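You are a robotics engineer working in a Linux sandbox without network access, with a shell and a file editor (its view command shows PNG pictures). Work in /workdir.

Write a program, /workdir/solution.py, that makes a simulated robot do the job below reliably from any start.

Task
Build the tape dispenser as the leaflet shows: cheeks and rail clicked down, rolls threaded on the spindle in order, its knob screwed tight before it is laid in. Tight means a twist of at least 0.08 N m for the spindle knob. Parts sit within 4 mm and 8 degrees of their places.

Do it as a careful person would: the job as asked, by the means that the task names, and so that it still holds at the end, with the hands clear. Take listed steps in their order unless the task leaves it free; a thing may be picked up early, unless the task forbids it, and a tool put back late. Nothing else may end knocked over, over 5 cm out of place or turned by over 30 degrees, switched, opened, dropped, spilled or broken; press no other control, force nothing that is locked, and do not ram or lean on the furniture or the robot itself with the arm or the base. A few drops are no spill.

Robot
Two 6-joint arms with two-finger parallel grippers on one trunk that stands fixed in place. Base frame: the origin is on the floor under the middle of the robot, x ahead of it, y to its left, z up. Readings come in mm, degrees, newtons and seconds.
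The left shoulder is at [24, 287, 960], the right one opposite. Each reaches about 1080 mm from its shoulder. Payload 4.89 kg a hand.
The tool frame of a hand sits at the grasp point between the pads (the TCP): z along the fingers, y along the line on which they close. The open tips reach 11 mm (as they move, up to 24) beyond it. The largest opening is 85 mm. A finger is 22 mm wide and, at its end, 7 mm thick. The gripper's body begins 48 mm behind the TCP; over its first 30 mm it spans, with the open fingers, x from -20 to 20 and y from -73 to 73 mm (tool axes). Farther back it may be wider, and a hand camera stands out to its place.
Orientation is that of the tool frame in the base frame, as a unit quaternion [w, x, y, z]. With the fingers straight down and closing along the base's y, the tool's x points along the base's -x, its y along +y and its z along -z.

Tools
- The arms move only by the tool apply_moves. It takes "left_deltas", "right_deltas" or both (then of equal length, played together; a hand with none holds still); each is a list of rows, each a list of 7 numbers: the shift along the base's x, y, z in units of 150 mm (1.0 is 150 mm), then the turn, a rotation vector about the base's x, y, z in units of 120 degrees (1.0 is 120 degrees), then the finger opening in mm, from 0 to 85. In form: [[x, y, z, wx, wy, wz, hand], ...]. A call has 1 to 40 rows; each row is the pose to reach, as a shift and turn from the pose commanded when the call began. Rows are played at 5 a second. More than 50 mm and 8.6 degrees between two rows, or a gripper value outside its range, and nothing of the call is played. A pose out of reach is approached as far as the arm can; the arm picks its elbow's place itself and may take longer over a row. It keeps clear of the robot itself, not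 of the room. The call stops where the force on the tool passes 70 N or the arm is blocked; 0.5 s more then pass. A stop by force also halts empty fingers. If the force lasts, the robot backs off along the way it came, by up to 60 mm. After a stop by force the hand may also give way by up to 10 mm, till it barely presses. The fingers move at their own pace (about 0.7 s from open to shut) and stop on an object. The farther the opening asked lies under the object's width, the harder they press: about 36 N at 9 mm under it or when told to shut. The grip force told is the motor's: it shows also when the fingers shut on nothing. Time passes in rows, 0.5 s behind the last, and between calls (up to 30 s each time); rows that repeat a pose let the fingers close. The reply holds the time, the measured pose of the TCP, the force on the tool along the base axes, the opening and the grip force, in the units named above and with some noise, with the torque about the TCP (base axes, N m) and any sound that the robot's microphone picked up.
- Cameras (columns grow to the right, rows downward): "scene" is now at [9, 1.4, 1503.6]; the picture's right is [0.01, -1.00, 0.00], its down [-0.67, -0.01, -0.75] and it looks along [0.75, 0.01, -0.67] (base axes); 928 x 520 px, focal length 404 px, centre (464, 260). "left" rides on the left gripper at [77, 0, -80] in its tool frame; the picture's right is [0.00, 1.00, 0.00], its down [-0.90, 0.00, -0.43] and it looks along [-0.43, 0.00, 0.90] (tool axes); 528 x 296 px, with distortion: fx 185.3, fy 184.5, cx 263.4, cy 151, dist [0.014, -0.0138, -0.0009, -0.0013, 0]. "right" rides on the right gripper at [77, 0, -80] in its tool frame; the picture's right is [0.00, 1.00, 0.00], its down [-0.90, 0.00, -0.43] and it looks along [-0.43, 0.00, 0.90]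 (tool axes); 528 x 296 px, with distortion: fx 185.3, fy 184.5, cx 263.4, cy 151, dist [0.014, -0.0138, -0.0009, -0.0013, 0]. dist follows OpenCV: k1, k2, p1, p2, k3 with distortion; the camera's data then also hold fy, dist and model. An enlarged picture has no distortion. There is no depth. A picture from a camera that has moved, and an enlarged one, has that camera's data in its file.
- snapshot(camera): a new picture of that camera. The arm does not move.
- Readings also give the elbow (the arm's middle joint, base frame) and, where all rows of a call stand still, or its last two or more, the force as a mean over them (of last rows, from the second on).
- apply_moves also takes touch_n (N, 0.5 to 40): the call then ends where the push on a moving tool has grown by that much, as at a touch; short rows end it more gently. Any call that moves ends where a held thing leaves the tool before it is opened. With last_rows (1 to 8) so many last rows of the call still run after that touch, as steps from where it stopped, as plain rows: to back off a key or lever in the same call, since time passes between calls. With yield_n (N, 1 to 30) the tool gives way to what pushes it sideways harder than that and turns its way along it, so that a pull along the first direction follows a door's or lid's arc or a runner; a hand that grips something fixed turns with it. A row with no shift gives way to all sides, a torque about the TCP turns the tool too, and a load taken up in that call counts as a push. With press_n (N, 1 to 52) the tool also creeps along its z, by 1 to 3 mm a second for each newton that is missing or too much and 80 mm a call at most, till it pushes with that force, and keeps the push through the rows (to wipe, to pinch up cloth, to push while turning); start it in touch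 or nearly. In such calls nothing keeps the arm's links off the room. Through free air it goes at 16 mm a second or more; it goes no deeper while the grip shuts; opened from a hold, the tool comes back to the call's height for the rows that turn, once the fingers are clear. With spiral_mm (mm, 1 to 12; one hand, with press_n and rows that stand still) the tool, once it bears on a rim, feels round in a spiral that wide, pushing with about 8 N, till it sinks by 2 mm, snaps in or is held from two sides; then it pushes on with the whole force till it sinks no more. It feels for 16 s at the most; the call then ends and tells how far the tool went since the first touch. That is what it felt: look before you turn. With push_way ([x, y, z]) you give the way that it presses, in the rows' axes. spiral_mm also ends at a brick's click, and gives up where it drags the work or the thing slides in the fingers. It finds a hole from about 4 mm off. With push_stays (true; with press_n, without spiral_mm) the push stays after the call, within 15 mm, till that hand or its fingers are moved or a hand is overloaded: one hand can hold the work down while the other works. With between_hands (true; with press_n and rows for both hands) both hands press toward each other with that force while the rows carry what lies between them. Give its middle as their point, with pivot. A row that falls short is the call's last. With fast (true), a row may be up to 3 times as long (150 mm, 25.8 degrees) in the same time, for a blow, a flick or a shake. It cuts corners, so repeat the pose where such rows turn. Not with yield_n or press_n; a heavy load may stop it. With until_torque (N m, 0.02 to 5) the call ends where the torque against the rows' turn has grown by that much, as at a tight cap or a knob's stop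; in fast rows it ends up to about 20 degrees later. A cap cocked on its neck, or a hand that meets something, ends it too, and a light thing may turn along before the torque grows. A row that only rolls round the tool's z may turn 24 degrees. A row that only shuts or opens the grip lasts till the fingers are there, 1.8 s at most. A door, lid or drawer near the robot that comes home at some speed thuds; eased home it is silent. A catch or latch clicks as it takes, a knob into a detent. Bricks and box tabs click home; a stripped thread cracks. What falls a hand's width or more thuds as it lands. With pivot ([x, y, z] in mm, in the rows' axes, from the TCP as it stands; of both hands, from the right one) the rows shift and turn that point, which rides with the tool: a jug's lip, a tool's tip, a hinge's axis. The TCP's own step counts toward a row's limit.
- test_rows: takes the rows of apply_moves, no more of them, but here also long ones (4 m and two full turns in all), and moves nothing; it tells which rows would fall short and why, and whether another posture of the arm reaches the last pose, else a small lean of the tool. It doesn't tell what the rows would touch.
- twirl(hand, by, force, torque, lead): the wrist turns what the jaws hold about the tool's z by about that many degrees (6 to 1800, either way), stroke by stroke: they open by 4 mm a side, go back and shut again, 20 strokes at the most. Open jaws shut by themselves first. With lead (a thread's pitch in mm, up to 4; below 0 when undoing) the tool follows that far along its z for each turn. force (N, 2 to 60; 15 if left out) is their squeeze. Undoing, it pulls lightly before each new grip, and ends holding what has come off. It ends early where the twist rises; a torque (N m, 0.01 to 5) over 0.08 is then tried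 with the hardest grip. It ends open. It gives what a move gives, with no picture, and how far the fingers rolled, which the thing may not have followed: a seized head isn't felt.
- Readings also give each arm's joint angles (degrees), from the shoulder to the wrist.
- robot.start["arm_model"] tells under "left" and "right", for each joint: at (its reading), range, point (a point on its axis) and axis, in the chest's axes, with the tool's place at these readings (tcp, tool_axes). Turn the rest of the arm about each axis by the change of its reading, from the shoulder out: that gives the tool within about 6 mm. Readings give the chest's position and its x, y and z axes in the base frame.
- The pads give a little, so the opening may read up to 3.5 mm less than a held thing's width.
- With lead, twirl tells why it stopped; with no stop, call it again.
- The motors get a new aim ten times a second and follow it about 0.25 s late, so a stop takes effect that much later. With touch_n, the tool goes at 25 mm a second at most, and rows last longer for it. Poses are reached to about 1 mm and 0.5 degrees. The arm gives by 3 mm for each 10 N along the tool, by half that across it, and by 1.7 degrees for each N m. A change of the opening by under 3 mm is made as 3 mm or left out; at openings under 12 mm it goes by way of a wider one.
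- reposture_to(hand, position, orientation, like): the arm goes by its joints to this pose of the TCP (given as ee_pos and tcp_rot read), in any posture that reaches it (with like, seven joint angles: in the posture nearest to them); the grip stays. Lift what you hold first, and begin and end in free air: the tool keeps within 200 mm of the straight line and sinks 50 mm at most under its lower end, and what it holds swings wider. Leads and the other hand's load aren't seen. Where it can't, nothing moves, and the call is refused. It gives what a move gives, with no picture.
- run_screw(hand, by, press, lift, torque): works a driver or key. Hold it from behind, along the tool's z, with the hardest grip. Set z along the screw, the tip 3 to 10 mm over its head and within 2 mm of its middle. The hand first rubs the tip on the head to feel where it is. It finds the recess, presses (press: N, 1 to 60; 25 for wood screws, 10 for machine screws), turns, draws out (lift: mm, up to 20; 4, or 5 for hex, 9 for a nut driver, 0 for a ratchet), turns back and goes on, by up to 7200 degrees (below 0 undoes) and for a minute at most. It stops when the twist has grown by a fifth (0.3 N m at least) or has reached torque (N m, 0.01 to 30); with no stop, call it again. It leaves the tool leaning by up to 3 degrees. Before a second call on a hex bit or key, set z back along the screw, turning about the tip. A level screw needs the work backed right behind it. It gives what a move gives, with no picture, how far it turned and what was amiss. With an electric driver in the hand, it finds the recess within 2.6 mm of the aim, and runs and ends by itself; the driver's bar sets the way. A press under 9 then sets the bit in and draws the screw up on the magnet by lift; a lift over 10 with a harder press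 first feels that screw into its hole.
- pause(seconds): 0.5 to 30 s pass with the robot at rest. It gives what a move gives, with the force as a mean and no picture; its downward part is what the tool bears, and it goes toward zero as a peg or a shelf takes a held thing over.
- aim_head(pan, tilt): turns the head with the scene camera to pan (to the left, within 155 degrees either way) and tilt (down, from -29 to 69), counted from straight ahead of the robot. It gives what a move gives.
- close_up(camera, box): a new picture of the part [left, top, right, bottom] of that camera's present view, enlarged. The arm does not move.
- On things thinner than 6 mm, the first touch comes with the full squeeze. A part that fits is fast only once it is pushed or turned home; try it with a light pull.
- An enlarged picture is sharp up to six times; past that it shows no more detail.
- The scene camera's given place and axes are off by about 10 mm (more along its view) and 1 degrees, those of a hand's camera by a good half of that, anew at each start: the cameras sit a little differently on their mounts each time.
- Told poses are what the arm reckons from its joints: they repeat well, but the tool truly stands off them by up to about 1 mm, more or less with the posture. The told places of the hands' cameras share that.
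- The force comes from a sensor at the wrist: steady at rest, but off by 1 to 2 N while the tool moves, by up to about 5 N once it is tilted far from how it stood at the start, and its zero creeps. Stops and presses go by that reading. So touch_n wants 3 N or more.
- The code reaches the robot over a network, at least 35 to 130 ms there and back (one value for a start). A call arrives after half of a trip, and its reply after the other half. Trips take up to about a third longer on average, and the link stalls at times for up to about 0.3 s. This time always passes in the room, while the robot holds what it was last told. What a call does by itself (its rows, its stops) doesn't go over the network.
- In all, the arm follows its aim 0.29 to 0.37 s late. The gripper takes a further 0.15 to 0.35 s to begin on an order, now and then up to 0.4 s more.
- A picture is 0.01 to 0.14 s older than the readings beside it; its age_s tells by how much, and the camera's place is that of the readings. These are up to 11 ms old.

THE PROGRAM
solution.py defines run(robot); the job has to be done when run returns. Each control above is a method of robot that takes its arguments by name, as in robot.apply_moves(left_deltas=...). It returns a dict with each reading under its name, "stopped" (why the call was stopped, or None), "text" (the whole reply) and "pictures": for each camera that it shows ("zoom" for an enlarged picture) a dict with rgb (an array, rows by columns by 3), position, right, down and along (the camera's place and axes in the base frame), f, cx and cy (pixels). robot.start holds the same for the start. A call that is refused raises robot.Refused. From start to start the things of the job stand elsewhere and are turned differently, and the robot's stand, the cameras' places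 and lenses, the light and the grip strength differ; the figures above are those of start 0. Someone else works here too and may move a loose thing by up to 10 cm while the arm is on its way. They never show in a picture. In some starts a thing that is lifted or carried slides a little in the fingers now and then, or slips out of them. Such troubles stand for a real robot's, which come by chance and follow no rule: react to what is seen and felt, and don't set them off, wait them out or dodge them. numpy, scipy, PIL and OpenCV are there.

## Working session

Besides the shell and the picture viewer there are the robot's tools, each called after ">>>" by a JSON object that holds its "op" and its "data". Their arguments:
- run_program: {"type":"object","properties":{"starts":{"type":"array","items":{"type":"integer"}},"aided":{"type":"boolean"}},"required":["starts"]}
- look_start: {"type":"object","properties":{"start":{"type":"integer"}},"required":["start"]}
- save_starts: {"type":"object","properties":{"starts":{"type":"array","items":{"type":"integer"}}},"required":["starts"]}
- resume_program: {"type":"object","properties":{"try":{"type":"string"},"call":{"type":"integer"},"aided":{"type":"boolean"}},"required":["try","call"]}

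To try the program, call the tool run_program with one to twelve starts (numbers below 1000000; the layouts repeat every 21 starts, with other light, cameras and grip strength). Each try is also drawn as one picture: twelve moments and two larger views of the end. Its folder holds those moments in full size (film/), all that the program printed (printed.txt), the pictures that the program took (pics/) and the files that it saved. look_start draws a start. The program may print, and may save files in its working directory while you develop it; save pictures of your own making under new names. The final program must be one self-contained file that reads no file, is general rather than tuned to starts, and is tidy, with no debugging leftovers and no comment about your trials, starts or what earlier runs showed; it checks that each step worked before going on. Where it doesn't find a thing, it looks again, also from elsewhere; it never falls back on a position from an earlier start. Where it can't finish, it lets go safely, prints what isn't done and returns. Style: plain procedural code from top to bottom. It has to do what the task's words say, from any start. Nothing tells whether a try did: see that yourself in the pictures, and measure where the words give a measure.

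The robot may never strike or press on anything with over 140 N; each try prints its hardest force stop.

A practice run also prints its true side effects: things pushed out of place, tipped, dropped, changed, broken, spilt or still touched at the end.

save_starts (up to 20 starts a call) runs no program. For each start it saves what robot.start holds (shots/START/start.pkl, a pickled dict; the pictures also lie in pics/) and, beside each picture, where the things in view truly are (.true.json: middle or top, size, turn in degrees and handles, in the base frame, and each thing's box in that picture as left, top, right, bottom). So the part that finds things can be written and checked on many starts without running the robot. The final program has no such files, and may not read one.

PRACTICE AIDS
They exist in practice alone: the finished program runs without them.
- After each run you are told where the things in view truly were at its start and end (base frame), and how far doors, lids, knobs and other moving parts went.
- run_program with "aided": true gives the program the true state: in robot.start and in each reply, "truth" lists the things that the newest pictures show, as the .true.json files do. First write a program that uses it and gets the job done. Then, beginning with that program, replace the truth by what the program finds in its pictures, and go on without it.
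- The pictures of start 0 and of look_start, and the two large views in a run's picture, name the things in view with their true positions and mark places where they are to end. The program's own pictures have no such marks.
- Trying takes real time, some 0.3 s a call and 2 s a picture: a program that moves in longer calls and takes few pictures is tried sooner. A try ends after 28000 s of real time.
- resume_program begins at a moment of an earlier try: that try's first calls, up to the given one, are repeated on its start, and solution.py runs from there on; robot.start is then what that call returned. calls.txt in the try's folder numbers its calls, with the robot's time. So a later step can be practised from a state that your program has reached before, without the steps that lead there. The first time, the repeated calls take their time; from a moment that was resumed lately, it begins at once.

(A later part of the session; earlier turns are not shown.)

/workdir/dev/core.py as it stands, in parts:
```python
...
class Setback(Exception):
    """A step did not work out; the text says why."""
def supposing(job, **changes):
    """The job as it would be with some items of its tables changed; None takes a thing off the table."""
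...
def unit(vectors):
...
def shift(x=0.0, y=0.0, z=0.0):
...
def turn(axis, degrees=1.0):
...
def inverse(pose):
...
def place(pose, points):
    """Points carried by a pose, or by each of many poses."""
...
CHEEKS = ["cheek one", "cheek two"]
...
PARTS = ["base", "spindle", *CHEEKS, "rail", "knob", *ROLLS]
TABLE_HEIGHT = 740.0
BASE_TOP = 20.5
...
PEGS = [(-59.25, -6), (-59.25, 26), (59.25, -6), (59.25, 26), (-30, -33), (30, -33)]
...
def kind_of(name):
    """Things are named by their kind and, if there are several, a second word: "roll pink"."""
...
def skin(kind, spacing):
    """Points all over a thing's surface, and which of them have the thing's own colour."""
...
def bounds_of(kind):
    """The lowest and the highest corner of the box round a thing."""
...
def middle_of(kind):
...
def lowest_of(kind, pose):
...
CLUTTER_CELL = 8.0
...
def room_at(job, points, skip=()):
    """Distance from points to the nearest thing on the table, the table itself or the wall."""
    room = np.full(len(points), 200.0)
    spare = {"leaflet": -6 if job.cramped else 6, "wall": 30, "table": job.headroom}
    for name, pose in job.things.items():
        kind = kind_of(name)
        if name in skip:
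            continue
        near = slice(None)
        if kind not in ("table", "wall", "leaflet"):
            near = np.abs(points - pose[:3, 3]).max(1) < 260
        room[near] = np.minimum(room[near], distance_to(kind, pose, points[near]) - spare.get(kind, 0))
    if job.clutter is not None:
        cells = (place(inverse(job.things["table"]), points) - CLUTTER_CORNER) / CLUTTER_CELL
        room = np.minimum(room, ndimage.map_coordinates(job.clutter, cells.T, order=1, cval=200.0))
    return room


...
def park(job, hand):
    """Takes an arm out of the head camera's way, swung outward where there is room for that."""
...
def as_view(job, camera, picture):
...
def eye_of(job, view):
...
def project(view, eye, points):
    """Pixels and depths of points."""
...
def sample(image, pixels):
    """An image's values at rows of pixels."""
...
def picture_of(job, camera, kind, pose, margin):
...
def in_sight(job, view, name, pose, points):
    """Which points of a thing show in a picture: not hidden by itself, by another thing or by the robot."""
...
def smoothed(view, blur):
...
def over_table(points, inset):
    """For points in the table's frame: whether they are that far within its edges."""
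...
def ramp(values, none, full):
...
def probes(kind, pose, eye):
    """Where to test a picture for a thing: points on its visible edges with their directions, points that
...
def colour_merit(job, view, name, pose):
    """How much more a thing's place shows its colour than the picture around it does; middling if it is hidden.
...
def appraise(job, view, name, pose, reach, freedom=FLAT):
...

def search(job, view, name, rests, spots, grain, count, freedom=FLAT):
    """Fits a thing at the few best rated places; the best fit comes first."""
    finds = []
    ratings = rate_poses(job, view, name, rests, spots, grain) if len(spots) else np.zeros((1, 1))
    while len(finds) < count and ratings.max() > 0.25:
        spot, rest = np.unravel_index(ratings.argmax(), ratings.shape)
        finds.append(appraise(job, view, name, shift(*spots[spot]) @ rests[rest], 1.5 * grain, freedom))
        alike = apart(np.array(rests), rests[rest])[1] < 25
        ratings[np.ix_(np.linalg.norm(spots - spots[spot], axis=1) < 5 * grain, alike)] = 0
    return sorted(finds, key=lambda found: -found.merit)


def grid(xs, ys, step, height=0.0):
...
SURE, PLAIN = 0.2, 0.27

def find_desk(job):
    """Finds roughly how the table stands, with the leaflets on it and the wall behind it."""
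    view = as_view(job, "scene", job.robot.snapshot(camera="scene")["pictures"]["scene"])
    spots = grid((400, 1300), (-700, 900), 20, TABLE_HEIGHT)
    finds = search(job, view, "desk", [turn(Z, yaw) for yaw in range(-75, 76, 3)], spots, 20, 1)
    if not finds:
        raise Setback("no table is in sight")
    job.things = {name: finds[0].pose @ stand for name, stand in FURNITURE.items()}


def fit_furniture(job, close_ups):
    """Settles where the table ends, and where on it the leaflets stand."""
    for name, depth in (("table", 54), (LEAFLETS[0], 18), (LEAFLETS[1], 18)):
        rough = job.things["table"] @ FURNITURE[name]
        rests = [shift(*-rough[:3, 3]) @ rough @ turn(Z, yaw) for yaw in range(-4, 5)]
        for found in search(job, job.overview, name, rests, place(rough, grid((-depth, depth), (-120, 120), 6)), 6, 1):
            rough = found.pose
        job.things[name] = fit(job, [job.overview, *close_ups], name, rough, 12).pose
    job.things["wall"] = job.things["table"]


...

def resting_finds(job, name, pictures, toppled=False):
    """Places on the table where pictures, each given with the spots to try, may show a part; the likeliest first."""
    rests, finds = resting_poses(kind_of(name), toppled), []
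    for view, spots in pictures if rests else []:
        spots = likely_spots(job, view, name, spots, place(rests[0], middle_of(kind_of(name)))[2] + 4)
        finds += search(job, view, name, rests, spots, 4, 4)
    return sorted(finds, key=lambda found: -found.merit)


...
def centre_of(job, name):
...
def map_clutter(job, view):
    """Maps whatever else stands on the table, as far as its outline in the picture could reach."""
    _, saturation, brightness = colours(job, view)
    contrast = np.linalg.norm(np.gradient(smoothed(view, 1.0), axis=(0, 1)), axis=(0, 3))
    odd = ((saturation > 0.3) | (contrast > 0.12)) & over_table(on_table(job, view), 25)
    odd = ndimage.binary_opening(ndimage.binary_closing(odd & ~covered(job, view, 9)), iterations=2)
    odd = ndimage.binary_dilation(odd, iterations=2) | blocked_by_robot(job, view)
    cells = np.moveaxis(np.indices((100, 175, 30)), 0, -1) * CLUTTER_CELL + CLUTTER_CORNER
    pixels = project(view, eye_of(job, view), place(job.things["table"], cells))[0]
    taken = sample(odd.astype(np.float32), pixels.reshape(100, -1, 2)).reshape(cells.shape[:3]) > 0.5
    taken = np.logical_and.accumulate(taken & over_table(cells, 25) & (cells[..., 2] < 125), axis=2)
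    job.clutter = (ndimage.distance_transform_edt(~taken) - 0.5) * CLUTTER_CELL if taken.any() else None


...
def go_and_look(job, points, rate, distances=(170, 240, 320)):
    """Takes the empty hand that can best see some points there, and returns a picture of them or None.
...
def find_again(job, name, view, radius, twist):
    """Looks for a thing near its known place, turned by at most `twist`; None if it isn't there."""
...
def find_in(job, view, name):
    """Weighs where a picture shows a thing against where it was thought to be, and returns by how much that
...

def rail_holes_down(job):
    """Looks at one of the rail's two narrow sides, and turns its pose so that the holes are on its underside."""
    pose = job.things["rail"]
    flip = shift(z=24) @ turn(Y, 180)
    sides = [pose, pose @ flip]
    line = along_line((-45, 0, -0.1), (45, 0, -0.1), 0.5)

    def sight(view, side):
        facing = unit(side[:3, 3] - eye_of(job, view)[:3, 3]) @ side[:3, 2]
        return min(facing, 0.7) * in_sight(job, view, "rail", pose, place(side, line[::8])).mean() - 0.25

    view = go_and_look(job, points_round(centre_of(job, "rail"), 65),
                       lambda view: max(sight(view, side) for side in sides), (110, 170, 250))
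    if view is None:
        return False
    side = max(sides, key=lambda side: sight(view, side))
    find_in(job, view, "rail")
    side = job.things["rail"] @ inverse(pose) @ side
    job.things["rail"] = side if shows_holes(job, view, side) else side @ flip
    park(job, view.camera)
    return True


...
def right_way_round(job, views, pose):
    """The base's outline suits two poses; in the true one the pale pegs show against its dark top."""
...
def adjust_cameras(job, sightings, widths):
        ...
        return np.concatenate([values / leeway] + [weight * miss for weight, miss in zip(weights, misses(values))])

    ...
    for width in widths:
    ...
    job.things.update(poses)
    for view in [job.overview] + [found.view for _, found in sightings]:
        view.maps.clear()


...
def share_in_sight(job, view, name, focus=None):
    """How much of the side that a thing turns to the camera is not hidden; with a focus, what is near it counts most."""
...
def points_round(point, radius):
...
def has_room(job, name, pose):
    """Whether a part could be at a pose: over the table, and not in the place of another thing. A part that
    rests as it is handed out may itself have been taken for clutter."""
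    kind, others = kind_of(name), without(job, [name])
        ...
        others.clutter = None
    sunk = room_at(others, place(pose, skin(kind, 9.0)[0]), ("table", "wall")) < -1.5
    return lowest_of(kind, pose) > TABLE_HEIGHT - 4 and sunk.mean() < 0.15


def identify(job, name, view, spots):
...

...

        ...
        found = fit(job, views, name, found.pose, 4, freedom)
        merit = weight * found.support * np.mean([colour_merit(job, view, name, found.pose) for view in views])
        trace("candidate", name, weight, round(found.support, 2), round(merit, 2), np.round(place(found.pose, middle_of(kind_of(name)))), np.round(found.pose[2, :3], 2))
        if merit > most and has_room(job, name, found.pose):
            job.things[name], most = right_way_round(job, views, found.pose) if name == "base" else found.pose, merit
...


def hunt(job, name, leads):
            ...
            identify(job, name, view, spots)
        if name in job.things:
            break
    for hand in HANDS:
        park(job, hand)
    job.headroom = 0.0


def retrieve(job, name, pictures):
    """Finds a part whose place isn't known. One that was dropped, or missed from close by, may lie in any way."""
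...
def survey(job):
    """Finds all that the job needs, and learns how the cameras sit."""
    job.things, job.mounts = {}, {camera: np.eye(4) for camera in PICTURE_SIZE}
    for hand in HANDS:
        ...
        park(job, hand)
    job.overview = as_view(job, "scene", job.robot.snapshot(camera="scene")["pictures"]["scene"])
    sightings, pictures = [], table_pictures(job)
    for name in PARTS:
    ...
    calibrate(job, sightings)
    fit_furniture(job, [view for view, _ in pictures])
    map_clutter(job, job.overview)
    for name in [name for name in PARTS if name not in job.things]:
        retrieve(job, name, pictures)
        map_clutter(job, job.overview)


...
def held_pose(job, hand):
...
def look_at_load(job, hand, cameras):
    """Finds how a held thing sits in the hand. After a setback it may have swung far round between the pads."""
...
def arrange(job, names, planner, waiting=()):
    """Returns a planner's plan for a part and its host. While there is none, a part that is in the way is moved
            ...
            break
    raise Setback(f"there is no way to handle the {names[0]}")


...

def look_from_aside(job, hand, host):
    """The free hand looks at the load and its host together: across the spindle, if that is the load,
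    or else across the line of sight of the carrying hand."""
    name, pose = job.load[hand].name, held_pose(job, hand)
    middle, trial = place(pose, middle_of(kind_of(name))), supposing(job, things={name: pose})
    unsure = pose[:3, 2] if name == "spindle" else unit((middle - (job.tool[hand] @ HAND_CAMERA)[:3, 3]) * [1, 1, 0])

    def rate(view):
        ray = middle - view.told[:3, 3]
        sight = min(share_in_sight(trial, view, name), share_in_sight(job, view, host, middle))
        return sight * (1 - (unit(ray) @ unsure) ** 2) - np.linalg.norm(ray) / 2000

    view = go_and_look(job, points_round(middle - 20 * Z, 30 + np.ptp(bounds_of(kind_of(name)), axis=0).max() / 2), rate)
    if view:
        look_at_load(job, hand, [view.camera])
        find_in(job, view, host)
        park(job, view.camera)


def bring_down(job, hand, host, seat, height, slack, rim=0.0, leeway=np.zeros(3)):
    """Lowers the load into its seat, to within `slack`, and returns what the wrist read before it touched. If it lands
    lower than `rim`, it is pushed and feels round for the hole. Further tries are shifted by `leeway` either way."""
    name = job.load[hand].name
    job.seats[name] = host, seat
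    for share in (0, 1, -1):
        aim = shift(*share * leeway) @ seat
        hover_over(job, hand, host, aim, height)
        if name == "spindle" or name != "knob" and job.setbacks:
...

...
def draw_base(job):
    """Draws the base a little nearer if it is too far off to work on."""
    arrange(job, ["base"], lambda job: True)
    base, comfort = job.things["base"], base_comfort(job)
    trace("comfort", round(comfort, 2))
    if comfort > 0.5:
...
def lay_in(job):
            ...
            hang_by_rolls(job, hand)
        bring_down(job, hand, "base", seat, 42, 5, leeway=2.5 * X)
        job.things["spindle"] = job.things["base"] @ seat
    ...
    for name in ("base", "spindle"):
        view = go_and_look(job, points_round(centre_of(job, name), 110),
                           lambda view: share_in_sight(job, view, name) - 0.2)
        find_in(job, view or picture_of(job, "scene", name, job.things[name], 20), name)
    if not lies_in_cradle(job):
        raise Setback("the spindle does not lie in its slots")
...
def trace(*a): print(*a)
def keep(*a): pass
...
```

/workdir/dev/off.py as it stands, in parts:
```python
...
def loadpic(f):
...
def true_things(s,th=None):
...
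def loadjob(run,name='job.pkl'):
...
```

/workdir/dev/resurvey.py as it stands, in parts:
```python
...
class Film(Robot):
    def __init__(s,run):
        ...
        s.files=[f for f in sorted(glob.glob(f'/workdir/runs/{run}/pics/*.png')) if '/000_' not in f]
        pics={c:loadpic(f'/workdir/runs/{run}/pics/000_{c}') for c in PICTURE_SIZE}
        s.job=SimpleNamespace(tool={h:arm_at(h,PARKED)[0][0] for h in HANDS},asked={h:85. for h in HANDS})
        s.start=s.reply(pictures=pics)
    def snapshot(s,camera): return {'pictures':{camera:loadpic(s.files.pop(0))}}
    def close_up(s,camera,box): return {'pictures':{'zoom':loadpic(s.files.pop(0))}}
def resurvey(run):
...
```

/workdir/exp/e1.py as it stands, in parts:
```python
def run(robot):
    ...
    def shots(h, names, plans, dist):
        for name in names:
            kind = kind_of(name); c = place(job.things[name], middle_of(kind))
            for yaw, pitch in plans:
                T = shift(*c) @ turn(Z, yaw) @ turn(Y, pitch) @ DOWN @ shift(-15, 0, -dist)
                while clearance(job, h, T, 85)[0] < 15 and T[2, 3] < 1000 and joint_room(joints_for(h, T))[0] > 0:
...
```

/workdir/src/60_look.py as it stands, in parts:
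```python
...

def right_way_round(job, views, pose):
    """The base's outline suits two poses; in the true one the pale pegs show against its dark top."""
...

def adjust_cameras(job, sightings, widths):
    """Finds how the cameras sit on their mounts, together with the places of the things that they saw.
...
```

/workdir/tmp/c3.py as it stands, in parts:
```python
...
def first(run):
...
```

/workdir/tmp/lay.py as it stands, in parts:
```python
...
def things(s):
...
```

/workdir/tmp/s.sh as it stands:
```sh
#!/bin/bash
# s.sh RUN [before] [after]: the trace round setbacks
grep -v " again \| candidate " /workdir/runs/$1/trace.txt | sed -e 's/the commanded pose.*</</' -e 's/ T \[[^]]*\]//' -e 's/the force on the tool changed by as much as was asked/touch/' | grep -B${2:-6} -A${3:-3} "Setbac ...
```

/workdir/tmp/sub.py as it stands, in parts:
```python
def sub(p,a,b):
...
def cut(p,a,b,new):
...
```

View /workdir/tmp/m.png

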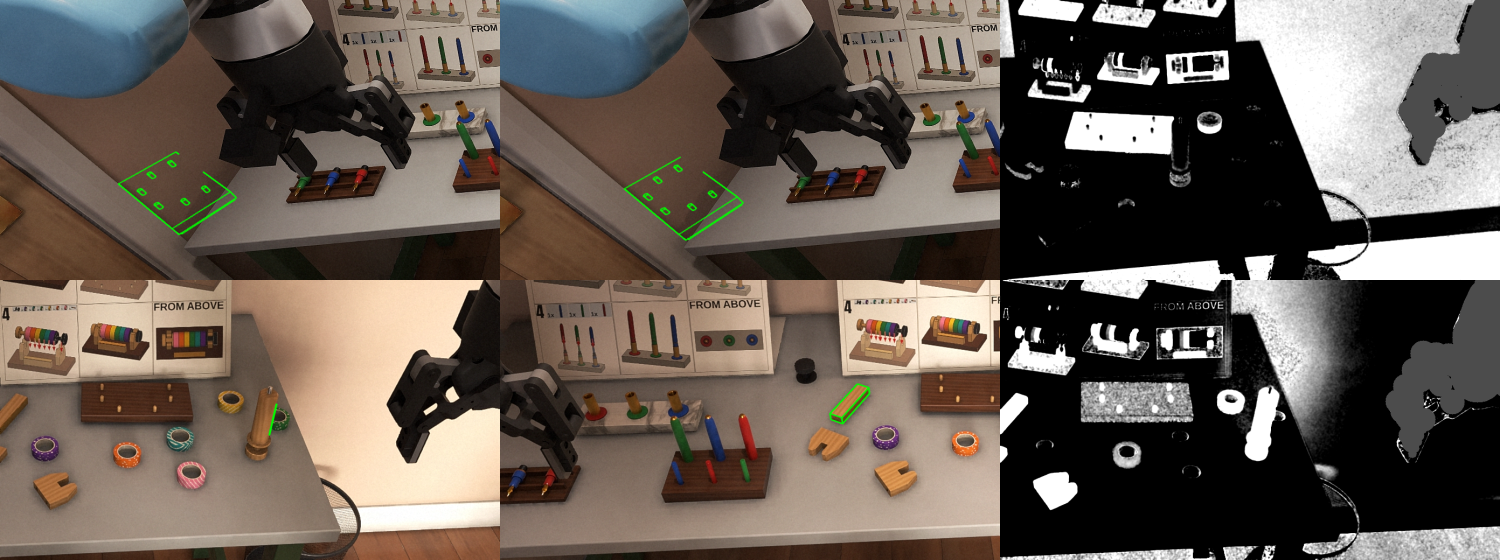

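```bash
cd /workdir && tmp/s.sh 033_start5 10 6; echo; tmp/s.sh 033_start9 32 30; grep -h "in hand spindle\|cradle\|=====.*end" runs/033_start{3,5,10}/trace.txt
```

```text
91 pressed to 2.4
92 press 14 F [-3.0, 0.7, 14.5] gap 14.0 
93 press 18 F [-2.8, 1.5, 18.4] gap 14.0 heard: snap
100 look base [ 0.8 -0.6] [0.62 0.8 ] 0.44
100 ===== click cheek two down robot time 287.1 cpu 89
106 look rail [0.  1.2] [0.47 0.8 ] 0.28
106 holes 0.99
107 rail left 0 0.88
110 look rail [1.2 1. ] [0.79 0.8 ] 0.29
112 look rail [ 3.1 -2.6] [0.82 0.86] 0.08
115 Setback the fingers closed to 10 mm at the rail < mount set_on_pegs take grip shut_on
121 gone rail
121 found rail [811. 258. 747.] 0.34
123 Setback the rail is not where it was < mount set_on_pegs rail_holes_down find_in
139 found rail [863. 303. 797.] 0.47
139 gone rail
139 found rail [694.  70. 747.] 0.33
141 look rail [-0.8  0.8] [0.6 0.8] 0.3
141 holes 0.99
142 rail left -15 1.28

286 knob left -66 0.89
289 look knob [0.7 0. ] [0.75 0.8 ] 0.44
291 look knob [ 0.5 -0.2] [0.67 0.8 ] 0.42
296 look spindle [-1.1  0.7] [0.01 0.8 ] 0.38
298 look spindle [-1.2 -0.2] [0.03 0.8 ] 0.39
301 press 20 F [-3.3, -0.9, 21.3] gap 43.2 
303 in hand knob left 0.59 35.5 [ 0.2 -0.2 -0.2 -0. ]
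304 look spindle [-1.6  0.1] [0.79 0.8 ] 0.39
307 touch True 6.6
308 twirl F [-0.1, 0.7, -0.8] gap 52.0 fingers rolled: 1050.0 strokes: 7
309 twirl F [0.0, 0.3, -0.7] gap 52.4 fingers rolled: 900.0 strokes: 6
310 twirl F [0.0, 0.6, -0.6] gap 52.4 fingers rolled: 200.0 strokes: 4 stopped: the twist at the wrist rose to the torque asked for
318 ===== screw the knob tight robot time 947.0 cpu 141
323 cradle [[36.5, -144.7, 61.9], [-82.0, -144.7, -56.6]]
323 lay in right -45 0.62
325 look spindle [ 0.7 -1.1] [0.14 0.8 ] 0.36
327 look spindle [ 0.9 -0. ] [0.01 0.8 ] 0.36
331 in hand spindle right 0.53 43.2 [0.3 1.2 0.1 0.2]
332 look base [0.1 0.3] [0.76 0.8 ] 0.34
336 in hand spindle left 0.52 43.2 [-1.3 -3.1  0.7 -0.8]
336 look base [-3.2 -0.8] [0.3  0.81] 0.23
340 touch True 10.9
343 in hand spindle right 0.52 43.2 [ 0.9  2.7 -0.5  0.2]
344 look base [ 0.9 -0.4] [0.76 0.8 ] 0.35
348 in hand spindle left 0.52 43.2 [-0.4 -1.4  0.1 -0.3]
348 look base [-2.7 -1. ] [0.3  0.81] 0.25
352 touch True 31.1
355 in hand spindle right 0.52 43.2 [ 0.6  1.4 -0.3  0.6]
356 look base [-0.4 -1.1] [0.77 0.8 ] 0.31
360 in hand spindle left 0.51 43.2 [-1.2 -2.8  0.8 -0.4]
360 look base [-2.9 -0.5] [0.3 0.8] 0.24
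364 touch True 30.8
365 Setback the spindle does not go into its place < lay_in bring_down
369 in hand spindle right 0.53 43.2 [ 0.6  1.3 -1.2  0.1]
371 touch True -1.8
377 cradle [[36.5, -230.2, 189.1], [-82.0, -230.2, 70.6]]
377 lay in right -45 0.97
379 look spindle [0.5 1.2] [0.14 0.8 ] 0.3
381 look spindle [ 0.3 -0. ] [0.01 0.8 ] 0.29
385 in hand spindle right 0.52 43.9 [ 0.2  0.7 -0.4  0.1]
386 look base [ 1.3 -0.8] [0.76 0.8 ] 0.36
390 in hand spindle left 0.54 43.9 [-0.2 -1.4  1.6 -0.1]
390 look base [-2.1 -0.2] [0.31 0.8 ] 0.32
394 touch True -1.4
398 look base [ 0.4 -0.2] [0.78 0.8 ] 0.29
400 look spindle [-0.1  0.4] [0.63 0.8 ] 0.39
400 cradle [[-0.0, -0.5, -0.1], [-0.0, -0.6, -0.1]]
400 ===== lay the spindle in robot time 1166.1 cpu 194
402 ===== end robot time 1174.0 cpu 194
302 cradle [[36.5, -210.0, -17.8], [-82.0, -210.0, -136.3]]
310 in hand spindle right 0.61 43.3 [ 1.  -0.1  1.1  0.5]
315 in hand spindle left 0.57 43.3 [ 0.3  0.3 -0.4 -0.2]
326 cradle [[-0.0, 0.3, 1.1], [-0.0, 0.5, 1.1]]
328 ===== end robot time 931.4 cpu 162
332 cradle [[36.5, -185.2, -102.4], [-82.0, -185.2, -220.9]]
340 in hand spindle right 0.53 43.6 [ 0.6  0.1 -0.8  0.2]
345 in hand spindle left 0.56 43.6 [ 0.7 -1.   0.8 -0.7]
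355 cradle [[0.0, -0.4, 0.8], [0.0, -0.4, 0.8]]
358 ===== end robot time 1076.0 cpu 193
311 cradle [[36.5, 303.9, 148.5], [-82.0, 303.9, 30.0]]
320 in hand spindle right 0.54 43.6 [ 0.9 -1.2  0.8  0.6]
325 in hand spindle left 0.55 43.6 [ 2.1  1.1  0.7 -0.7]
335 cradle [[0.0, 0.8, -0.5], [0.0, 0.9, -0.5]]
337 ===== end robot time 961.0 cpu 151
```

```bash
cd /workdir && python tmp/f.py 3 033s5:106 110 112 141 033s9:331 332 336 343 344 348 390 385
```

```text
(no output)
```

View /workdir/tmp/m.png

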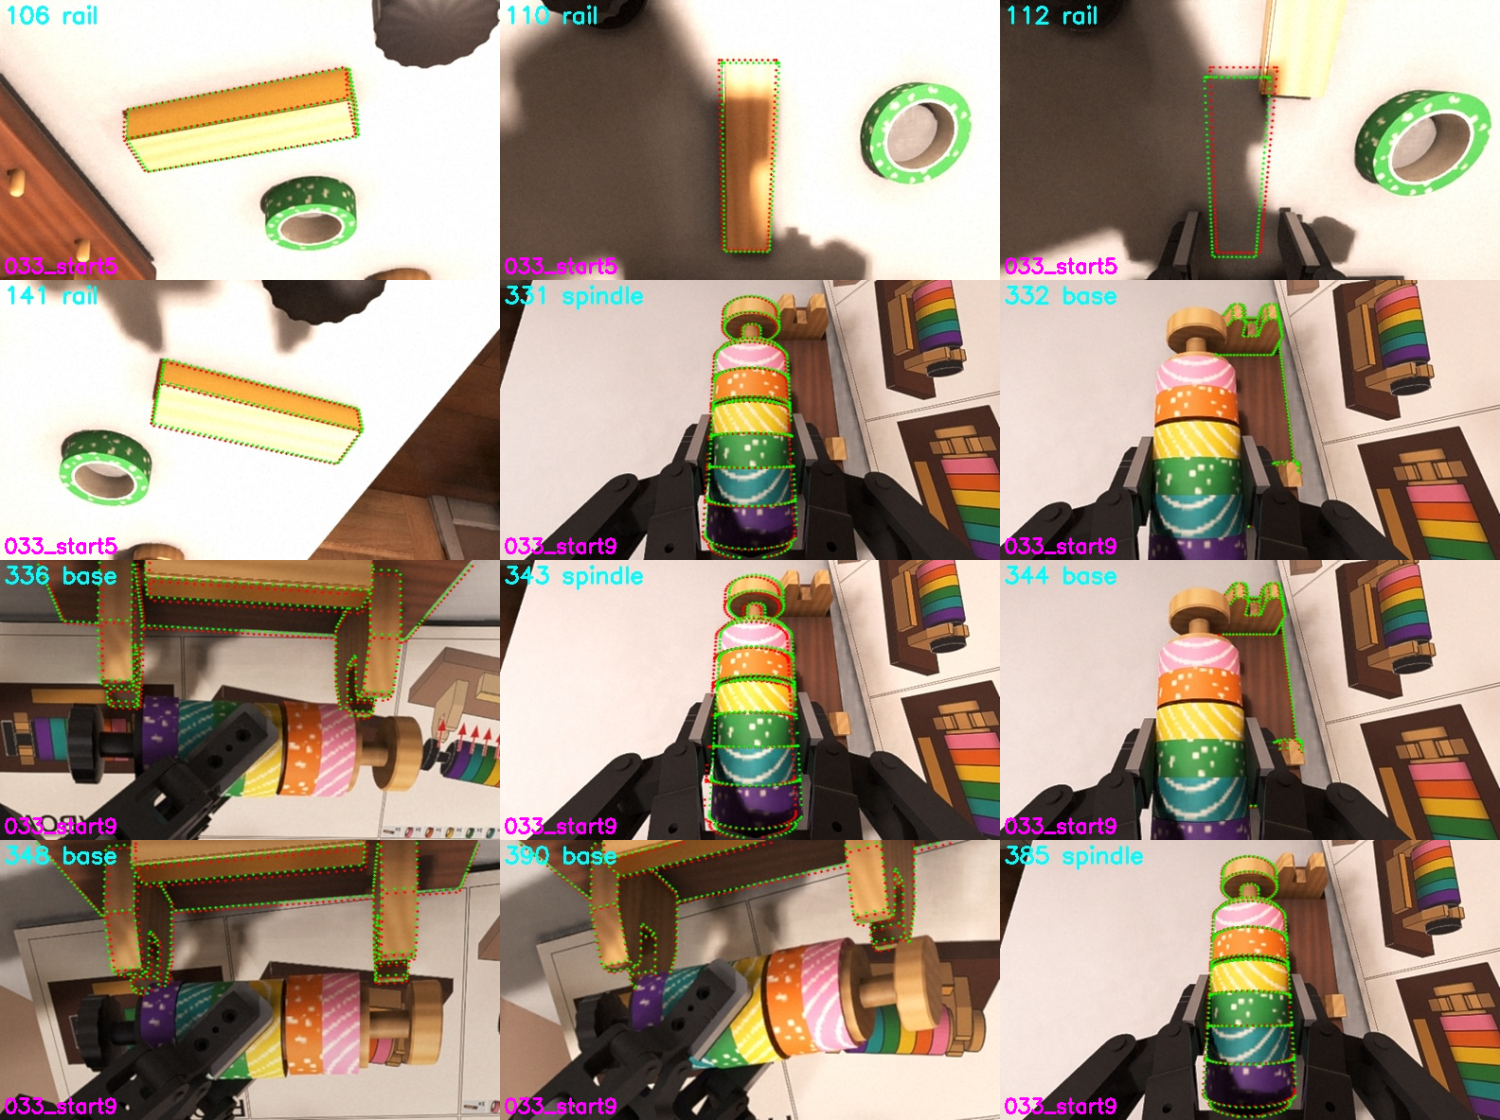

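```bash
cd /workdir && ls runs/033_start5/fit_01[23]*; awk '$1>=121 && $1<=141' runs/033_start5/trace.txt | grep -v "again roll\|again knob" | cut -c1-150;  python tmp/f.py 3 $(ls runs/033_start5/fit_01[23]* | sed 's/.*fit_0*\([0-9]*\).jpg/033s5:\1/')
```

```text
runs/033_start5/fit_0123.jpg
runs/033_start5/fit_0133.jpg
runs/033_start5/fit_0134.jpg
runs/033_start5/fit_0137.jpg
runs/033_start5/fit_0138.jpg
121 again base scene 0.47 0.38
121 again spindle scene 0.53 0.49
121 again rail scene 0.19 0.02
121 gone rail
121 found rail [811. 258. 747.] 0.34
123 again rail right 0.05 0.0
123 Setback the rail is not where it was < mount set_on_pegs rail_holes_down find_in
134 candidate rail 1.15 0.28 0.18 [1014.   51.  785.] [-1.  0.  0.]
134 candidate rail 1.0 0.47 0.06 [927.  34. 805.] [ 0.92  0.2  -0.33]
138 candidate rail 1.15 0.36 0.14 [691. 218. 747.] [0. 1. 0.]
138 candidate rail 1.15 0.19 0.05 [778. 304. 747.] [0. 1. 0.]
138 candidate rail 1.15 0.26 0.12 [691. 215. 785.] [-1.  0.  0.]
138 candidate rail 1.15 0.25 0.13 [695. 212. 785.] [-1.  0.  0.]
138 candidate rail 1.0 0.4 0.09 [790. 311. 810.] [ 0.8   0.29 -0.52]
138 candidate rail 1.0 0.27 0.05 [790. 323. 794.] [0.98 0.18 0.1 ]
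138 candidate rail 1.0 0.42 0.14 [839. 316. 808.] [-0.79 -0.29  0.54]
138 candidate rail 1.0 0.38 0.12 [846. 309. 815.] [0.69 0.15 0.71]
138 candidate rail 1.0 0.54 0.17 [860. 313. 802.] [0.79 0.36 0.5 ]
138 candidate rail 1.0 0.32 0.12 [856. 326. 781.] [-0.76 -0.29  0.58]
139 found rail [863. 303. 797.] 0.47
139 again base scene 0.46 0.37
139 again spindle scene 0.53 0.49
139 again rail scene 0.1 0.0
139 gone rail
139 found rail [694.  70. 747.] 0.33
141 again rail right 0.5 0.3
141 look rail [-0.8  0.8] [0.6 0.8] 0.3
141 holes 0.99
```

View /workdir/tmp/m.png

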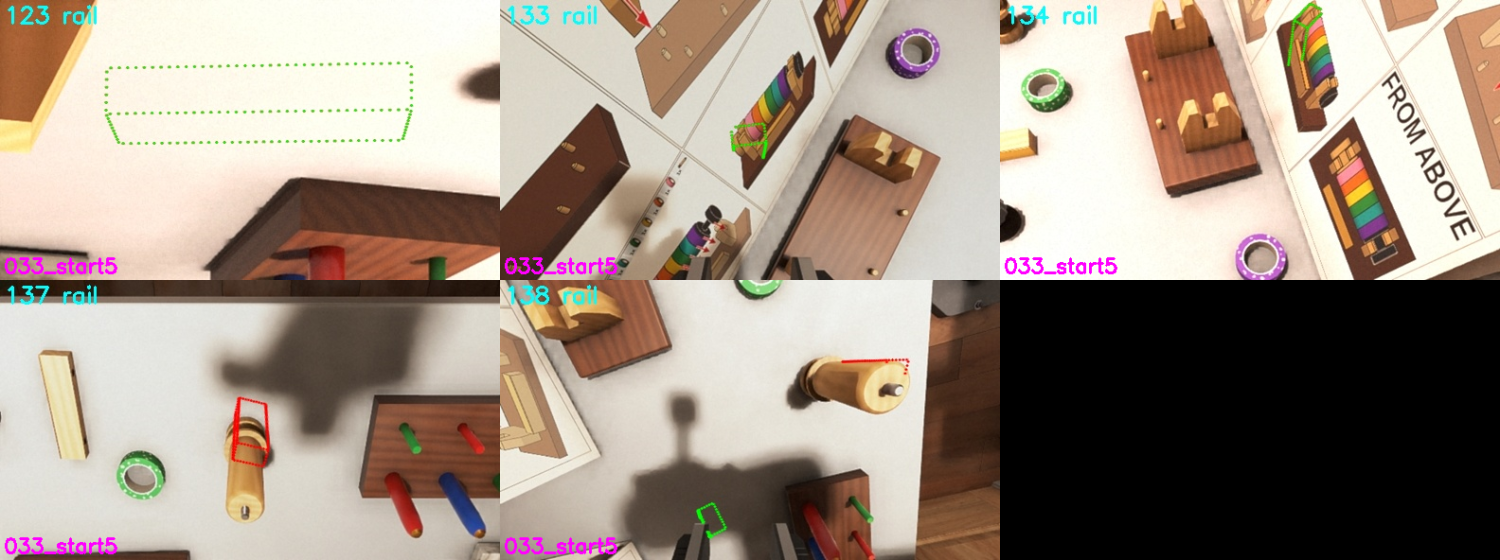

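```bash
cd /workdir && cat > tmp/p1.py <<'E'
import sys; sys.path.insert(0,'/workdir/tmp')
from sub import *
L='/workdir/src/60_look.py'; S='/workdir/src/80_steps.py'; A='/workdir/src/75_arrange.py'
sub(L,'''def find_desk(job):
    """Finds roughly how the table stands, with the leaflets on it and the wall behind it."""
    view = as_view(job, "scene", job.robot.snapshot(camera="scene")["pictures"]["scene"])
    spots = grid((400, 1300), (-700, 900), 20, TABLE_HEIGHT)
    finds = search(job, view, "desk",''','''def overview(job):
    return as_view(job, "scene", job.robot.snapshot(camera="scene")["pictures"]["scene"])


def find_desk(job):
    """Finds roughly how the table stands, with the leaflets on it and the wall behind it."""
    spots = grid((400, 1300), (-700, 900), 20, TABLE_HEIGHT)
    finds = search(job, overview(job), "desk",''')
sub(L,'def fit_furniture(job, close_ups):','def fit_furniture(job, view, close_ups):')
sub(L,'search(job, job.overview, name, rests','search(job, view, name, rests')
sub(L,'[job.overview, *close_ups]','[view, *close_ups]')
sub(L,'''def resting_finds(job''','''def credit(job, view, name, pose):
    """How far a find can be believed, from 0 to 1: not if it is off the table or all but hidden."""
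    inner = probes(kind_of(name), pose, eye_of(job, view))[2]
    middle = place(inverse(job.things["table"]) @ pose, middle_of(kind_of(name)))
    return over_table(middle, 0) * ramp(in_sight(job, view, name, pose, inner).sum(), 0, 0.6 * len(inner) + 1)


def resting_finds(job''')
sub(L,'''        finds += search(job, view, name, rests, spots, 4, 4)
''','''        for found in search(job, view, name, rests, spots, 4, 4):
            found.merit *= credit(job, view, name, found.pose)
            finds.append(found)
''')
sub(L,'''    """Maps whatever else stands on the table, as far as its outline in the picture could reach."""
''','''    """Maps whatever else stands on the table, as far as its outline in the picture could reach.
    A later picture only takes away from the map."""
''')
sub(L,'''    job.clutter = (ndimage.distance_transform_edt(~taken) - 0.5) * CLUTTER_CELL if taken.any() else None
''','''    if job.clutter is not None:
        taken &= job.clutter < 0
    job.clutter = (ndimage.distance_transform_edt(~taken) - 0.5) * CLUTTER_CELL if taken.any() else None
''')
sub(L,'''def rail_holes_down(job):''','''def check_on(job, name):
    """Makes sure from close by that a thing is where it is thought to be."""
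    view = go_and_look(job, points_round(centre_of(job, name), 110), lambda view: share_in_sight(job, view, name) - 0.2)
    if view:
        park(job, view.camera)
    find_in(job, view or picture_of(job, "scene", kind_of(name), job.things[name], 20), name)


def rail_holes_down(job):''')
sub(L,'for view in [job.overview] + [found.view for _, found in sightings]:\n        view.maps.clear()','for _, found in sightings:\n        found.view.maps.clear()')
sub(L,'''    """Whether a part could be at a pose: over the table, and not in the place of another thing. A part that
    rests as it is handed out may itself have been taken for clutter."""''','''    """Whether a part could be at a pose: resting on something, and not in the place of another thing. A part that
    lies as it is handed out may itself have been taken for clutter."""''')
sub(L,'''    sunk = room_at(others, place(pose, skin(kind, 9.0)[0]), ("table", "wall")) < -1.5
    return lowest_of(kind, pose) > TABLE_HEIGHT - 4 and sunk.mean() < 0.15
''','''    room, rise = room_at(others, place(pose, skin(kind, 9.0)[0]), ("table", "wall")), lowest_of(kind, pose) - TABLE_HEIGHT
    return rise > -4 and min(rise, room.min()) < 6 and np.mean(room < -1.5) < 0.15
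''')
sub(L,'''        merit = weight * found.support * np.mean([colour_merit(job, view, name, found.pose) for view in views])
''','''        merit = weight * found.support * np.mean([colour_merit(job, view, name, found.pose) for view in views])
        merit *= max(credit(job, view, name, found.pose) for view in views)
''')
sub(L,'''    if name in job.things:
        job.last_seen.pop(name, None)
''','''    if name in job.things:
        job.last_seen.pop(name, None)
        map_clutter(job, overview(job))
''')
sub(L,'''    job.overview = as_view(job, "scene", job.robot.snapshot(camera="scene")["pictures"]["scene"])
''','')
sub(L,'''    job.things, job.mounts = {}, {camera''','''    job.things, job.clutter, job.mounts = {}, None, {camera''')
sub(L,'''    fit_furniture(job, [view for view, _ in pictures])
    map_clutter(job, job.overview)
    for name in [name for name in PARTS if name not in job.things]:
        retrieve(job, name, pictures)
        map_clutter(job, job.overview)
''','''    view = overview(job)
    fit_furniture(job, view, [picture for picture, _ in pictures])
    map_clutter(job, view)
    for name in [name for name in PARTS if name not in job.things]:
        retrieve(job, name, pictures)
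''')
sub(A,'''            break
    raise Setback(f"there is no way''','''            break
    for name in names:
        check_on(job, name)
    raise Setback(f"there is no way''')
sub(S,'''    arrange(job, ["base"], lambda job: True)
''','''    arrange(job, ["base"], lambda job: True)
    check_on(job, "base")
''')
sub(S,'''        view = go_and_look(job, points_round(centre_of(job, name), 110),
                           lambda view: share_in_sight(job, view, name) - 0.2)
        find_in(job, view or picture_of(job, "scene", name, job.things[name], 20), name)
''','''        check_on(job, name)
''')
cut(S,'def look_from_aside','def bring_down','''def look_from_aside(job, hand, host):
    """The free hand looks at the load and its host together, along the line on which the pads close. That shows
    how far forward the load sits, which its own hand's camera can hardly tell."""
    load, pose, closing = job.load[hand], held_pose(job, hand), job.tool[hand][:3, 1]
    kind, trial = kind_of(load.name), supposing(job, things={load.name: pose})
    middle = place(pose, middle_of(kind))

    def rate(view):
        ray = middle - view.told[:3, 3]
        sight = min(share_in_sight(trial, view, load.name), share_in_sight(job, view, host, middle))
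        return sight * (unit(ray) @ closing) ** 2 - np.linalg.norm(ray) / 2000

    view = go_and_look(job, points_round(middle - 20 * Z, 30 + np.ptp(bounds_of(kind), axis=0).max() / 2), rate)
    found = view and find_again(job, host, view, 8, 0)
    if found:
        keep(job, host, view, job.things[host], found.pose)
        look_at_load(job, hand, [view.camera])
        ray, seen = (middle - view.told[:3, 3]) * [1, 1, 0], held_pose(job, hand)
        drift = place(found.pose @ inverse(job.things[host]), middle) - middle
        drift += ray * ((place(seen, middle_of(kind)) - middle - drift) @ closing) / (ray @ closing)
        load.grip = inverse(job.tool[hand]) @ shift(*-drift) @ seen
        trace("aside", np.round(drift, 1), np.round(place(held_pose(job, hand), middle_of(kind)) - middle, 1), np.round(unit(ray) @ closing, 2))
    if view:
        park(job, view.camera)


''')
sub(S,'bring_down(job, hand, "base", seat, 42, 5, leeway=2.5 * X)','bring_down(job, hand, "base", seat, 42, 5, 21, 2.5 * X)')
E
python tmp/p1.py && python build.py exp/dump.py && grep -n "overview" src/* dev/*.py exp/*.py tmp/b6.py | grep -v core.py
```

```text
Traceback (most recent call last):
  File "/workdir/tmp/p1.py", line 4, in <module>
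    sub(L,'''def find_desk(job):
    ~~~^^^^^^^^^^^^^^^^^^^^^^^^^
  File "/workdir/tmp/sub.py", line 2, in sub
    s=open('/workdir/'+p).read(); assert a in s,(p,a); open('/workdir/'+p,'w').write(s.replace(a,b))
      ~~~~^^^^^^^^^^^^^^^
FileNotFoundError: [Errno 2] No such file or directory: '/workdir//workdir/src/60_look.py'
```

```bash
cd /workdir && sed -i "s#'/workdir/src/#'src/#g" tmp/p1.py && cat tmp/sub.py && python tmp/p1.py && python build.py exp/dump.py && grep -n "overview" src/* dev/*.py exp/*.py tmp/b6.py | grep -v core.py | cut -c1-150
```

```text
def sub(p,a,b):
    s=open('/workdir/'+p).read(); assert a in s,(p,a); open('/workdir/'+p,'w').write(s.replace(a,b))
def cut(p,a,b,new):
    s=open('/workdir/'+p).read(); i=s.index(a); j=s.index(b,i) if b else len(s); open('/workdir/'+p,'w').write(s[:i]+new+s[j:])
2386 lines
src/60_look.py:7:def overview(job):
src/60_look.py:14:    finds = search(job, overview(job), "desk", [turn(Z, yaw) for yaw in range(-75, 76, 3)], spots, 20, 1)
src/60_look.py:370:        map_clutter(job, overview(job))
src/60_look.py:412:    view = overview(job)
dev/core_old.py:998:    for view in [job.overview] + [found.view for _, found in sightings]:
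dev/core_old.py:1067:    job.overview, sightings = find_furniture(job)
dev/core_old.py:1081:    find_table_edges(job, job.overview)
dev/core_old.py:1082:    map_clutter(job, job.overview)
exp/dump.py:23:    j = SimpleNamespace(**{k: v for k, v in vars(job).items() if k not in ('robot', 'reply', 'overview', 'searched')})
exp/dump.py:46:    for k in ('debug', 'views', 'before', 'extra', 'log', 'overview'): vars(j).pop(k, None)
exp/e8.py:3:    job.things['table'] = job.things['wall'] = job.things['table'] @ shift(0, 132, 0); map_clutter(job, job.overview)
tmp/b6.py:9:    cv2.imwrite(f'/workdir/tmp/r_{run}.png',label(drawall(j,j.overview)[0:400,150:780].copy(),run))
```

```bash
cd /workdir && python - <<'E'
import sys; sys.path.insert(0,'tmp')
from sub import *
sub('dev/resurvey.py',"""        pics={c:""","""        s.scenes=[f for f in s.files if f.endswith('scene.png')]; s.files=[f for f in s.files if f not in s.scenes]
        pics={c:""")
sub('dev/resurvey.py',"loadpic(s.files.pop(0))}}\n    def close","loadpic(s.scenes.pop(0) if len(s.scenes)>1 else s.scenes[0])}}\n    def close")
sub('tmp/c3.py','''    job.overview = as_view(job, "scene", job.robot.snapshot(camera="scene")["pictures"]["scene"])\n''','')
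E
cat > tmp/c4.py <<'E'
"""first stage of the survey on recorded runs: margins between the true and the best false find"""
import sys; sys.path.insert(0,'/workdir/tmp'); sys.path.insert(0,'/workdir/dev')
from c3 import *
core.trace=lambda *a: None
for run in sys.argv[1:]:
    s=int(run.split('start')[1])%21
    truth=loadjob('017_start19').things if s==19 else true_things(s)
    job,pics=first(run); out=[]
    for name in PARTS:
        ts=[mid(k,v) for k,v in truth.items() if kind_of(k)==kind_of(name) and (k==name or 'cheek' in k)]
        finds=resting_finds(job,name,pics)
        d=[min(np.linalg.norm(mid(name,f.pose)-t) for t in ts) for f in finds]
        good=max([f.merit for f,e in zip(finds,d) if e<45],default=0); bad=max([f.merit for f,e in zip(finds,d) if e>=45],default=0)
        if good<0.22 or bad>0.6*good: out.append(f'{name} {good:.2f}/{bad:.2f}')
        f=finds[0] if finds else None
        if f and (f.merit>SURE or f.merit>SURE/2 and f.support>0.3): job.things[name]=f.pose
    print(run,' | '.join(out),flush=True)
E
ls -d runs/03[123]_* runs/027* | xargs -n1 basename > /tmp/runs.txt; export OMP_NUM_THREADS=1; (python tmp/c4.py $(head -9 /tmp/runs.txt) > /tmp/a.txt 2>&1 &  python tmp/c4.py $(tail -n +10 /tmp/runs.txt) > /tmp/b.txt 2>&1; wait); cat /tmp/a.txt /tmp/b.txt
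```

```text
Still running in the background as job /tmp/bash_jobs.1000/ad5195b8cc3b (pid 3405).
```

```bash
cat /tmp/bash_jobs.1000/ad5195b8cc3b/stdout | cut -c1-220; cd /workdir; tmp/s.sh 032_start0 5 1 | head -40
```

```text
027_start1 rail 0.00/0.00
027_start19 
031_start0 
031_start1 rail 0.00/0.00
031_start12 
031_start13 
031_start17 knob 0.00/0.14
031_start2 base 0.26/0.20
031_start3 
031_start4 
031_start5 base 0.28/0.17 | roll pink 0.18/0.10
031_start6 
031_start7 
031_start8 roll pink 0.19/0.08
032_start0 
032_start1 
032_start12 
032_start13 base 0.00/0.15 | spindle 0.00/0.12 | cheek two 0.00/0.05 | knob 0.00/0.17 | roll pink 0.00/0.03 | roll orange 0.00/0.08 | roll yellow 0.00/0.03 | roll green 0.00/0.00 | roll teal 0.00/0.00
032_start17 knob 0.00/0.11
032_start2 base 0.26/0.20
033_start10 
033_start11 base 0.22/0.17 | roll pink 0.19/0.08
033_start3 
033_start5 base 0.27/0.17 | roll pink 0.16/0.09
033_start7 
033_start9 base 0.00/0.27 | spindle 0.21/0.36 | cheek one 0.00/0.51 | cheek two 0.21/0.48 | rail 0.00/0.51 | roll pink 0.00/0.29 | roll orange 0.00/0.41 | roll yellow 0.00/0.31 | roll green 0.00/0.43
297 touch True 22.2
300 in hand roll teal 0.41 42.4 [-1.5  0.3 -0.   0.4]
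301 look spindle [-6.2 15.8] 0.53
304 touch False -6.8
307 in hand roll teal 0.41 42.4 [-0.   0.2  0.5  0.4]
308 Setback the spindle is not where it was < thread_roll bring_down hover_over look_again find_in
312 in hand roll teal 0.4 42.4 [-0.1  0.   0.3  0.3]
--
340 move aside roll teal left -15 [797.  32. 740.] [0. 0. 1.]
343 look roll teal [-0.1 -1.4] 0.5
345 look roll teal [ 0.2 -1.5] 0.46
349 in hand roll teal 0.66 44.0 [ 0.7  0.  -0.8 -0.2]
351 touch True 0.5
354 Setback there is no way to handle the roll teal < thread_roll arrange
358 move aside roll teal right -21 [797. -48. 740.] [0. 0. 1.]
--
372 move aside roll teal left -28 [737. -89. 740.] [0. 0. 1.]
375 look roll teal [-0.5 -1.3] 0.58
377 look roll teal [ 1.2 -1. ] 0.42
381 in hand roll teal 0.66 42.4 [ 0.6  0.1 -1.1 -0.2]
383 touch True 0.5
386 Setback there is no way to handle the roll teal < thread_roll arrange
390 move aside roll teal right -7 [737.  -9. 740.] [0. 0. 1.]
--
404 move aside roll teal right -15 [737. -89. 740.] [0. 0. 1.]
406 look roll teal [1.2 0.7] 0.49
408 look roll teal [0.4 0.2] 0.46
412 in hand roll teal 0.65 42.4 [-0.2 -0.6 -1.  -0.2]
414 touch True 1.0
417 Setback there is no way to handle the roll teal < thread_roll arrange
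421 move aside roll teal right -28 [797. -48. 740.] [0. 0. 1.]
--
435 move aside roll teal left 0 [737. -89. 740.] [0. 0. 1.]
438 look roll teal [-0.5 -1.7] 0.47
440 look roll teal [ 0.5 -0.7] 0.44
444 in hand roll teal 0.65 44.0 [ 0.4  0.2 -0.4 -0.2]
446 touch True 0.5
449 Setback there is no way to handle the roll teal < thread_roll arrange
450 ===== end robot time 1184.0 cpu 280
```

```bash
cd /workdir && cat > tmp/c5.py <<'E'
import sys; sys.path.insert(0,'/workdir/tmp'); sys.path.insert(0,'/workdir/dev')
from c3 import *
core.trace=lambda *a: None
RIS=np.eye(6)[:,[0,1,2,5]]
def pegs(job,view,pose):
    eye=eye_of(job,view); im=smoothed(view,0.7)
    P=np.array([(x+dx,y+dy,BASE_TOP+7) for x,y in PEGS for dx in (-2,0,2) for dy in (-3,0,3)])
    a=sample(im,project(view,eye,place(pose,P))[0][None]).mean(2).reshape(6,-1).max(1)
    Q=np.array([(x+dx,y,BASE_TOP+3) for x,y in PEGS for dx in (-9,9)])
    b=sample(im,project(view,eye,place(pose,Q))[0][None]).mean(2).reshape(6,-1).max(1)
    return np.sort(a-b)[2]
for run in sys.argv[1:]:
    s=int(run.split('start')[1])%21
    truth=loadjob('017_start19').things if s==19 else true_things(s)
    job,pics=first(run); name='base'; rows={True:[],False:[]}
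    for f in resting_finds(job,name,pics):
        if not f.sightings or f.merit==0: continue
        v=f.sightings[0].view; g=appraise(job,v,name,f.pose,6,RIS)
        p=right_way_round(job,[v],f.pose); h=appraise(job,v,name,p,4)
        rows[bool(np.linalg.norm(mid(name,f.pose)-mid(name,truth[name]))<65)].append((f.support,f.merit,g.merit,h.merit,pegs(job,v,h.pose)))
    print(run,*[np.max(rows[k] or [[0]*5],0).round(2) for k in (True,False)],flush=True)
E
export OMP_NUM_THREADS=1; (python tmp/c5.py 031_start2 031_start5 033_start9 031_start0 031_start13 031_start8 > /tmp/a.txt 2>&1 &  python tmp/c5.py 033_start11 033_start5 033_start7 033_start3 033_start10 031_start6 > /tmp/b.txt 2>&1; wait); cat /tmp/a.txt /tmp/b.txt
```

```text
031_start2 [0.42 0.26 0.33 0.26 0.57] [0.38 0.2  0.21 0.2  0.14]
031_start5 [0.37 0.28 0.28 0.28 0.48] [ 0.33  0.17  0.19  0.17 -0.01]
033_start9 [0.36 0.27 0.32 0.27 0.36] [0.36 0.17 0.17 0.17 0.02]
031_start0 [0.43 0.31 0.31 0.31 0.31] [ 0.34  0.17  0.17  0.17 -0.01]
031_start13 [0.46 0.31 0.44 0.31 0.48] [0.31 0.15 0.16 0.15 0.02]
031_start8 [0.52 0.4  0.43 0.4  0.51] [0.32 0.18 0.2  0.17 0.  ]
033_start11 [0.36 0.22 0.28 0.25 0.56] [ 0.34  0.17  0.18  0.16 -0.  ]
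033_start5 [0.36 0.27 0.3  0.28 0.53] [ 0.32  0.17  0.19  0.15 -0.01]
033_start7 [0.45 0.34 0.36 0.34 0.6 ] [0.32 0.17 0.17 0.15 0.01]
033_start3 [0.55 0.45 0.46 0.45 0.45] [0.26 0.15 0.15 0.14 0.04]
033_start10 [0.39 0.33 0.39 0.33 0.32] [0.38 0.18 0.18 0.17 0.11]
031_start6 [0.55 0.44 0.48 0.44 0.49] [0.31 0.16 0.16 0.16 0.04]
```

```bash
cd /workdir && cat > tmp/p1.py <<'E'
import sys; sys.path.insert(0,'/workdir/tmp')
from sub import *
L='src/60_look.py'
cut(L,'def right_way_round','def adjust_cameras','')
cut(L,'def credit(','def resting_finds','''def paleness(job, view, base, offsets):
    """For each peg of the base, the greatest brightness at some offsets from its foot."""
    points = place(base, np.array([(x, y, BASE_TOP) for x, y in PEGS])[:, None] + offsets)
    return sample(smoothed(view, 0.7), project(view, eye_of(job, view), points)[0]).mean(2).max(1)


def right_way_round(job, views, base):
    """The base's outline suits two poses; in the true one the pale pegs show against its dark top."""
    return max((base, base @ turn(Z, 180)),
               key=lambda way: sum(paleness(job, view, way, [rise * Z]).sum() for view in views for rise in (5, 8)))


def credit(job, view, name, pose):
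    """How far a find can be believed, from 0 to 1: not if it is off the table, all but hidden, or a base without pegs."""
    inner = probes(kind_of(name), pose, eye_of(job, view))[2]
    belief = ramp(in_sight(job, view, name, pose, inner).sum(), 0, 0.6 * len(inner) + 1)
    if name == "base" and CHEEKS[0] in job.loose:
        pegs, top = [paleness(job, view, right_way_round(job, [view], pose), offsets)
                     for offsets in (grid((-2, 2), (-3, 3), 2, 7), [(-9, 0, 3), (9, 0, 3)])]
        belief *= ramp(np.median(pegs - top), -0.1, 0.25)
    return belief * over_table(place(inverse(job.things["table"]) @ pose, middle_of(kind_of(name))), 0)


''')
E
python tmp/p1.py && python build.py exp/dump.py; export OMP_NUM_THREADS=1; (python tmp/c5.py 031_start2 031_start5 033_start9  > /tmp/a.txt 2>&1 &  python tmp/c5.py 033_start11 033_start10 031_start0 > /tmp/b.txt 2>&1; wait); cat /tmp/a.txt /tmp/b.txt; sed -i 's/^    core.find_again=.*/    core.find_again=lambda job,name,*a:SimpleNamespace(pose=job.things[name]); core.check_on0=core.check_on/' dev/dry.py; python dev/dry.py 7
```

```text
2393 lines
031_start2 [0.42 0.26 0.33 0.26 0.57] [0.38 0.05 0.21 0.2  0.14]
031_start5 [0.37 0.28 0.28 0.28 0.48] [ 0.33  0.04  0.19  0.17 -0.01]
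033_start9 [0.36 0.27 0.32 0.27 0.36] [0.36 0.04 0.17 0.17 0.02]
033_start11 [0.36 0.22 0.28 0.25 0.56] [ 0.34  0.05  0.18  0.16 -0.  ]
033_start10 [0.39 0.33 0.39 0.33 0.32] [0.38 0.1  0.18 0.17 0.11]
031_start0 [0.43 0.31 0.31 0.31 0.31] [ 0.34  0.04  0.17  0.17 -0.01]
7
    move aside knob left -15 [747. -30. 740.] [0. 0. 1.]
    OK 24 s cpu 468 s | 
```

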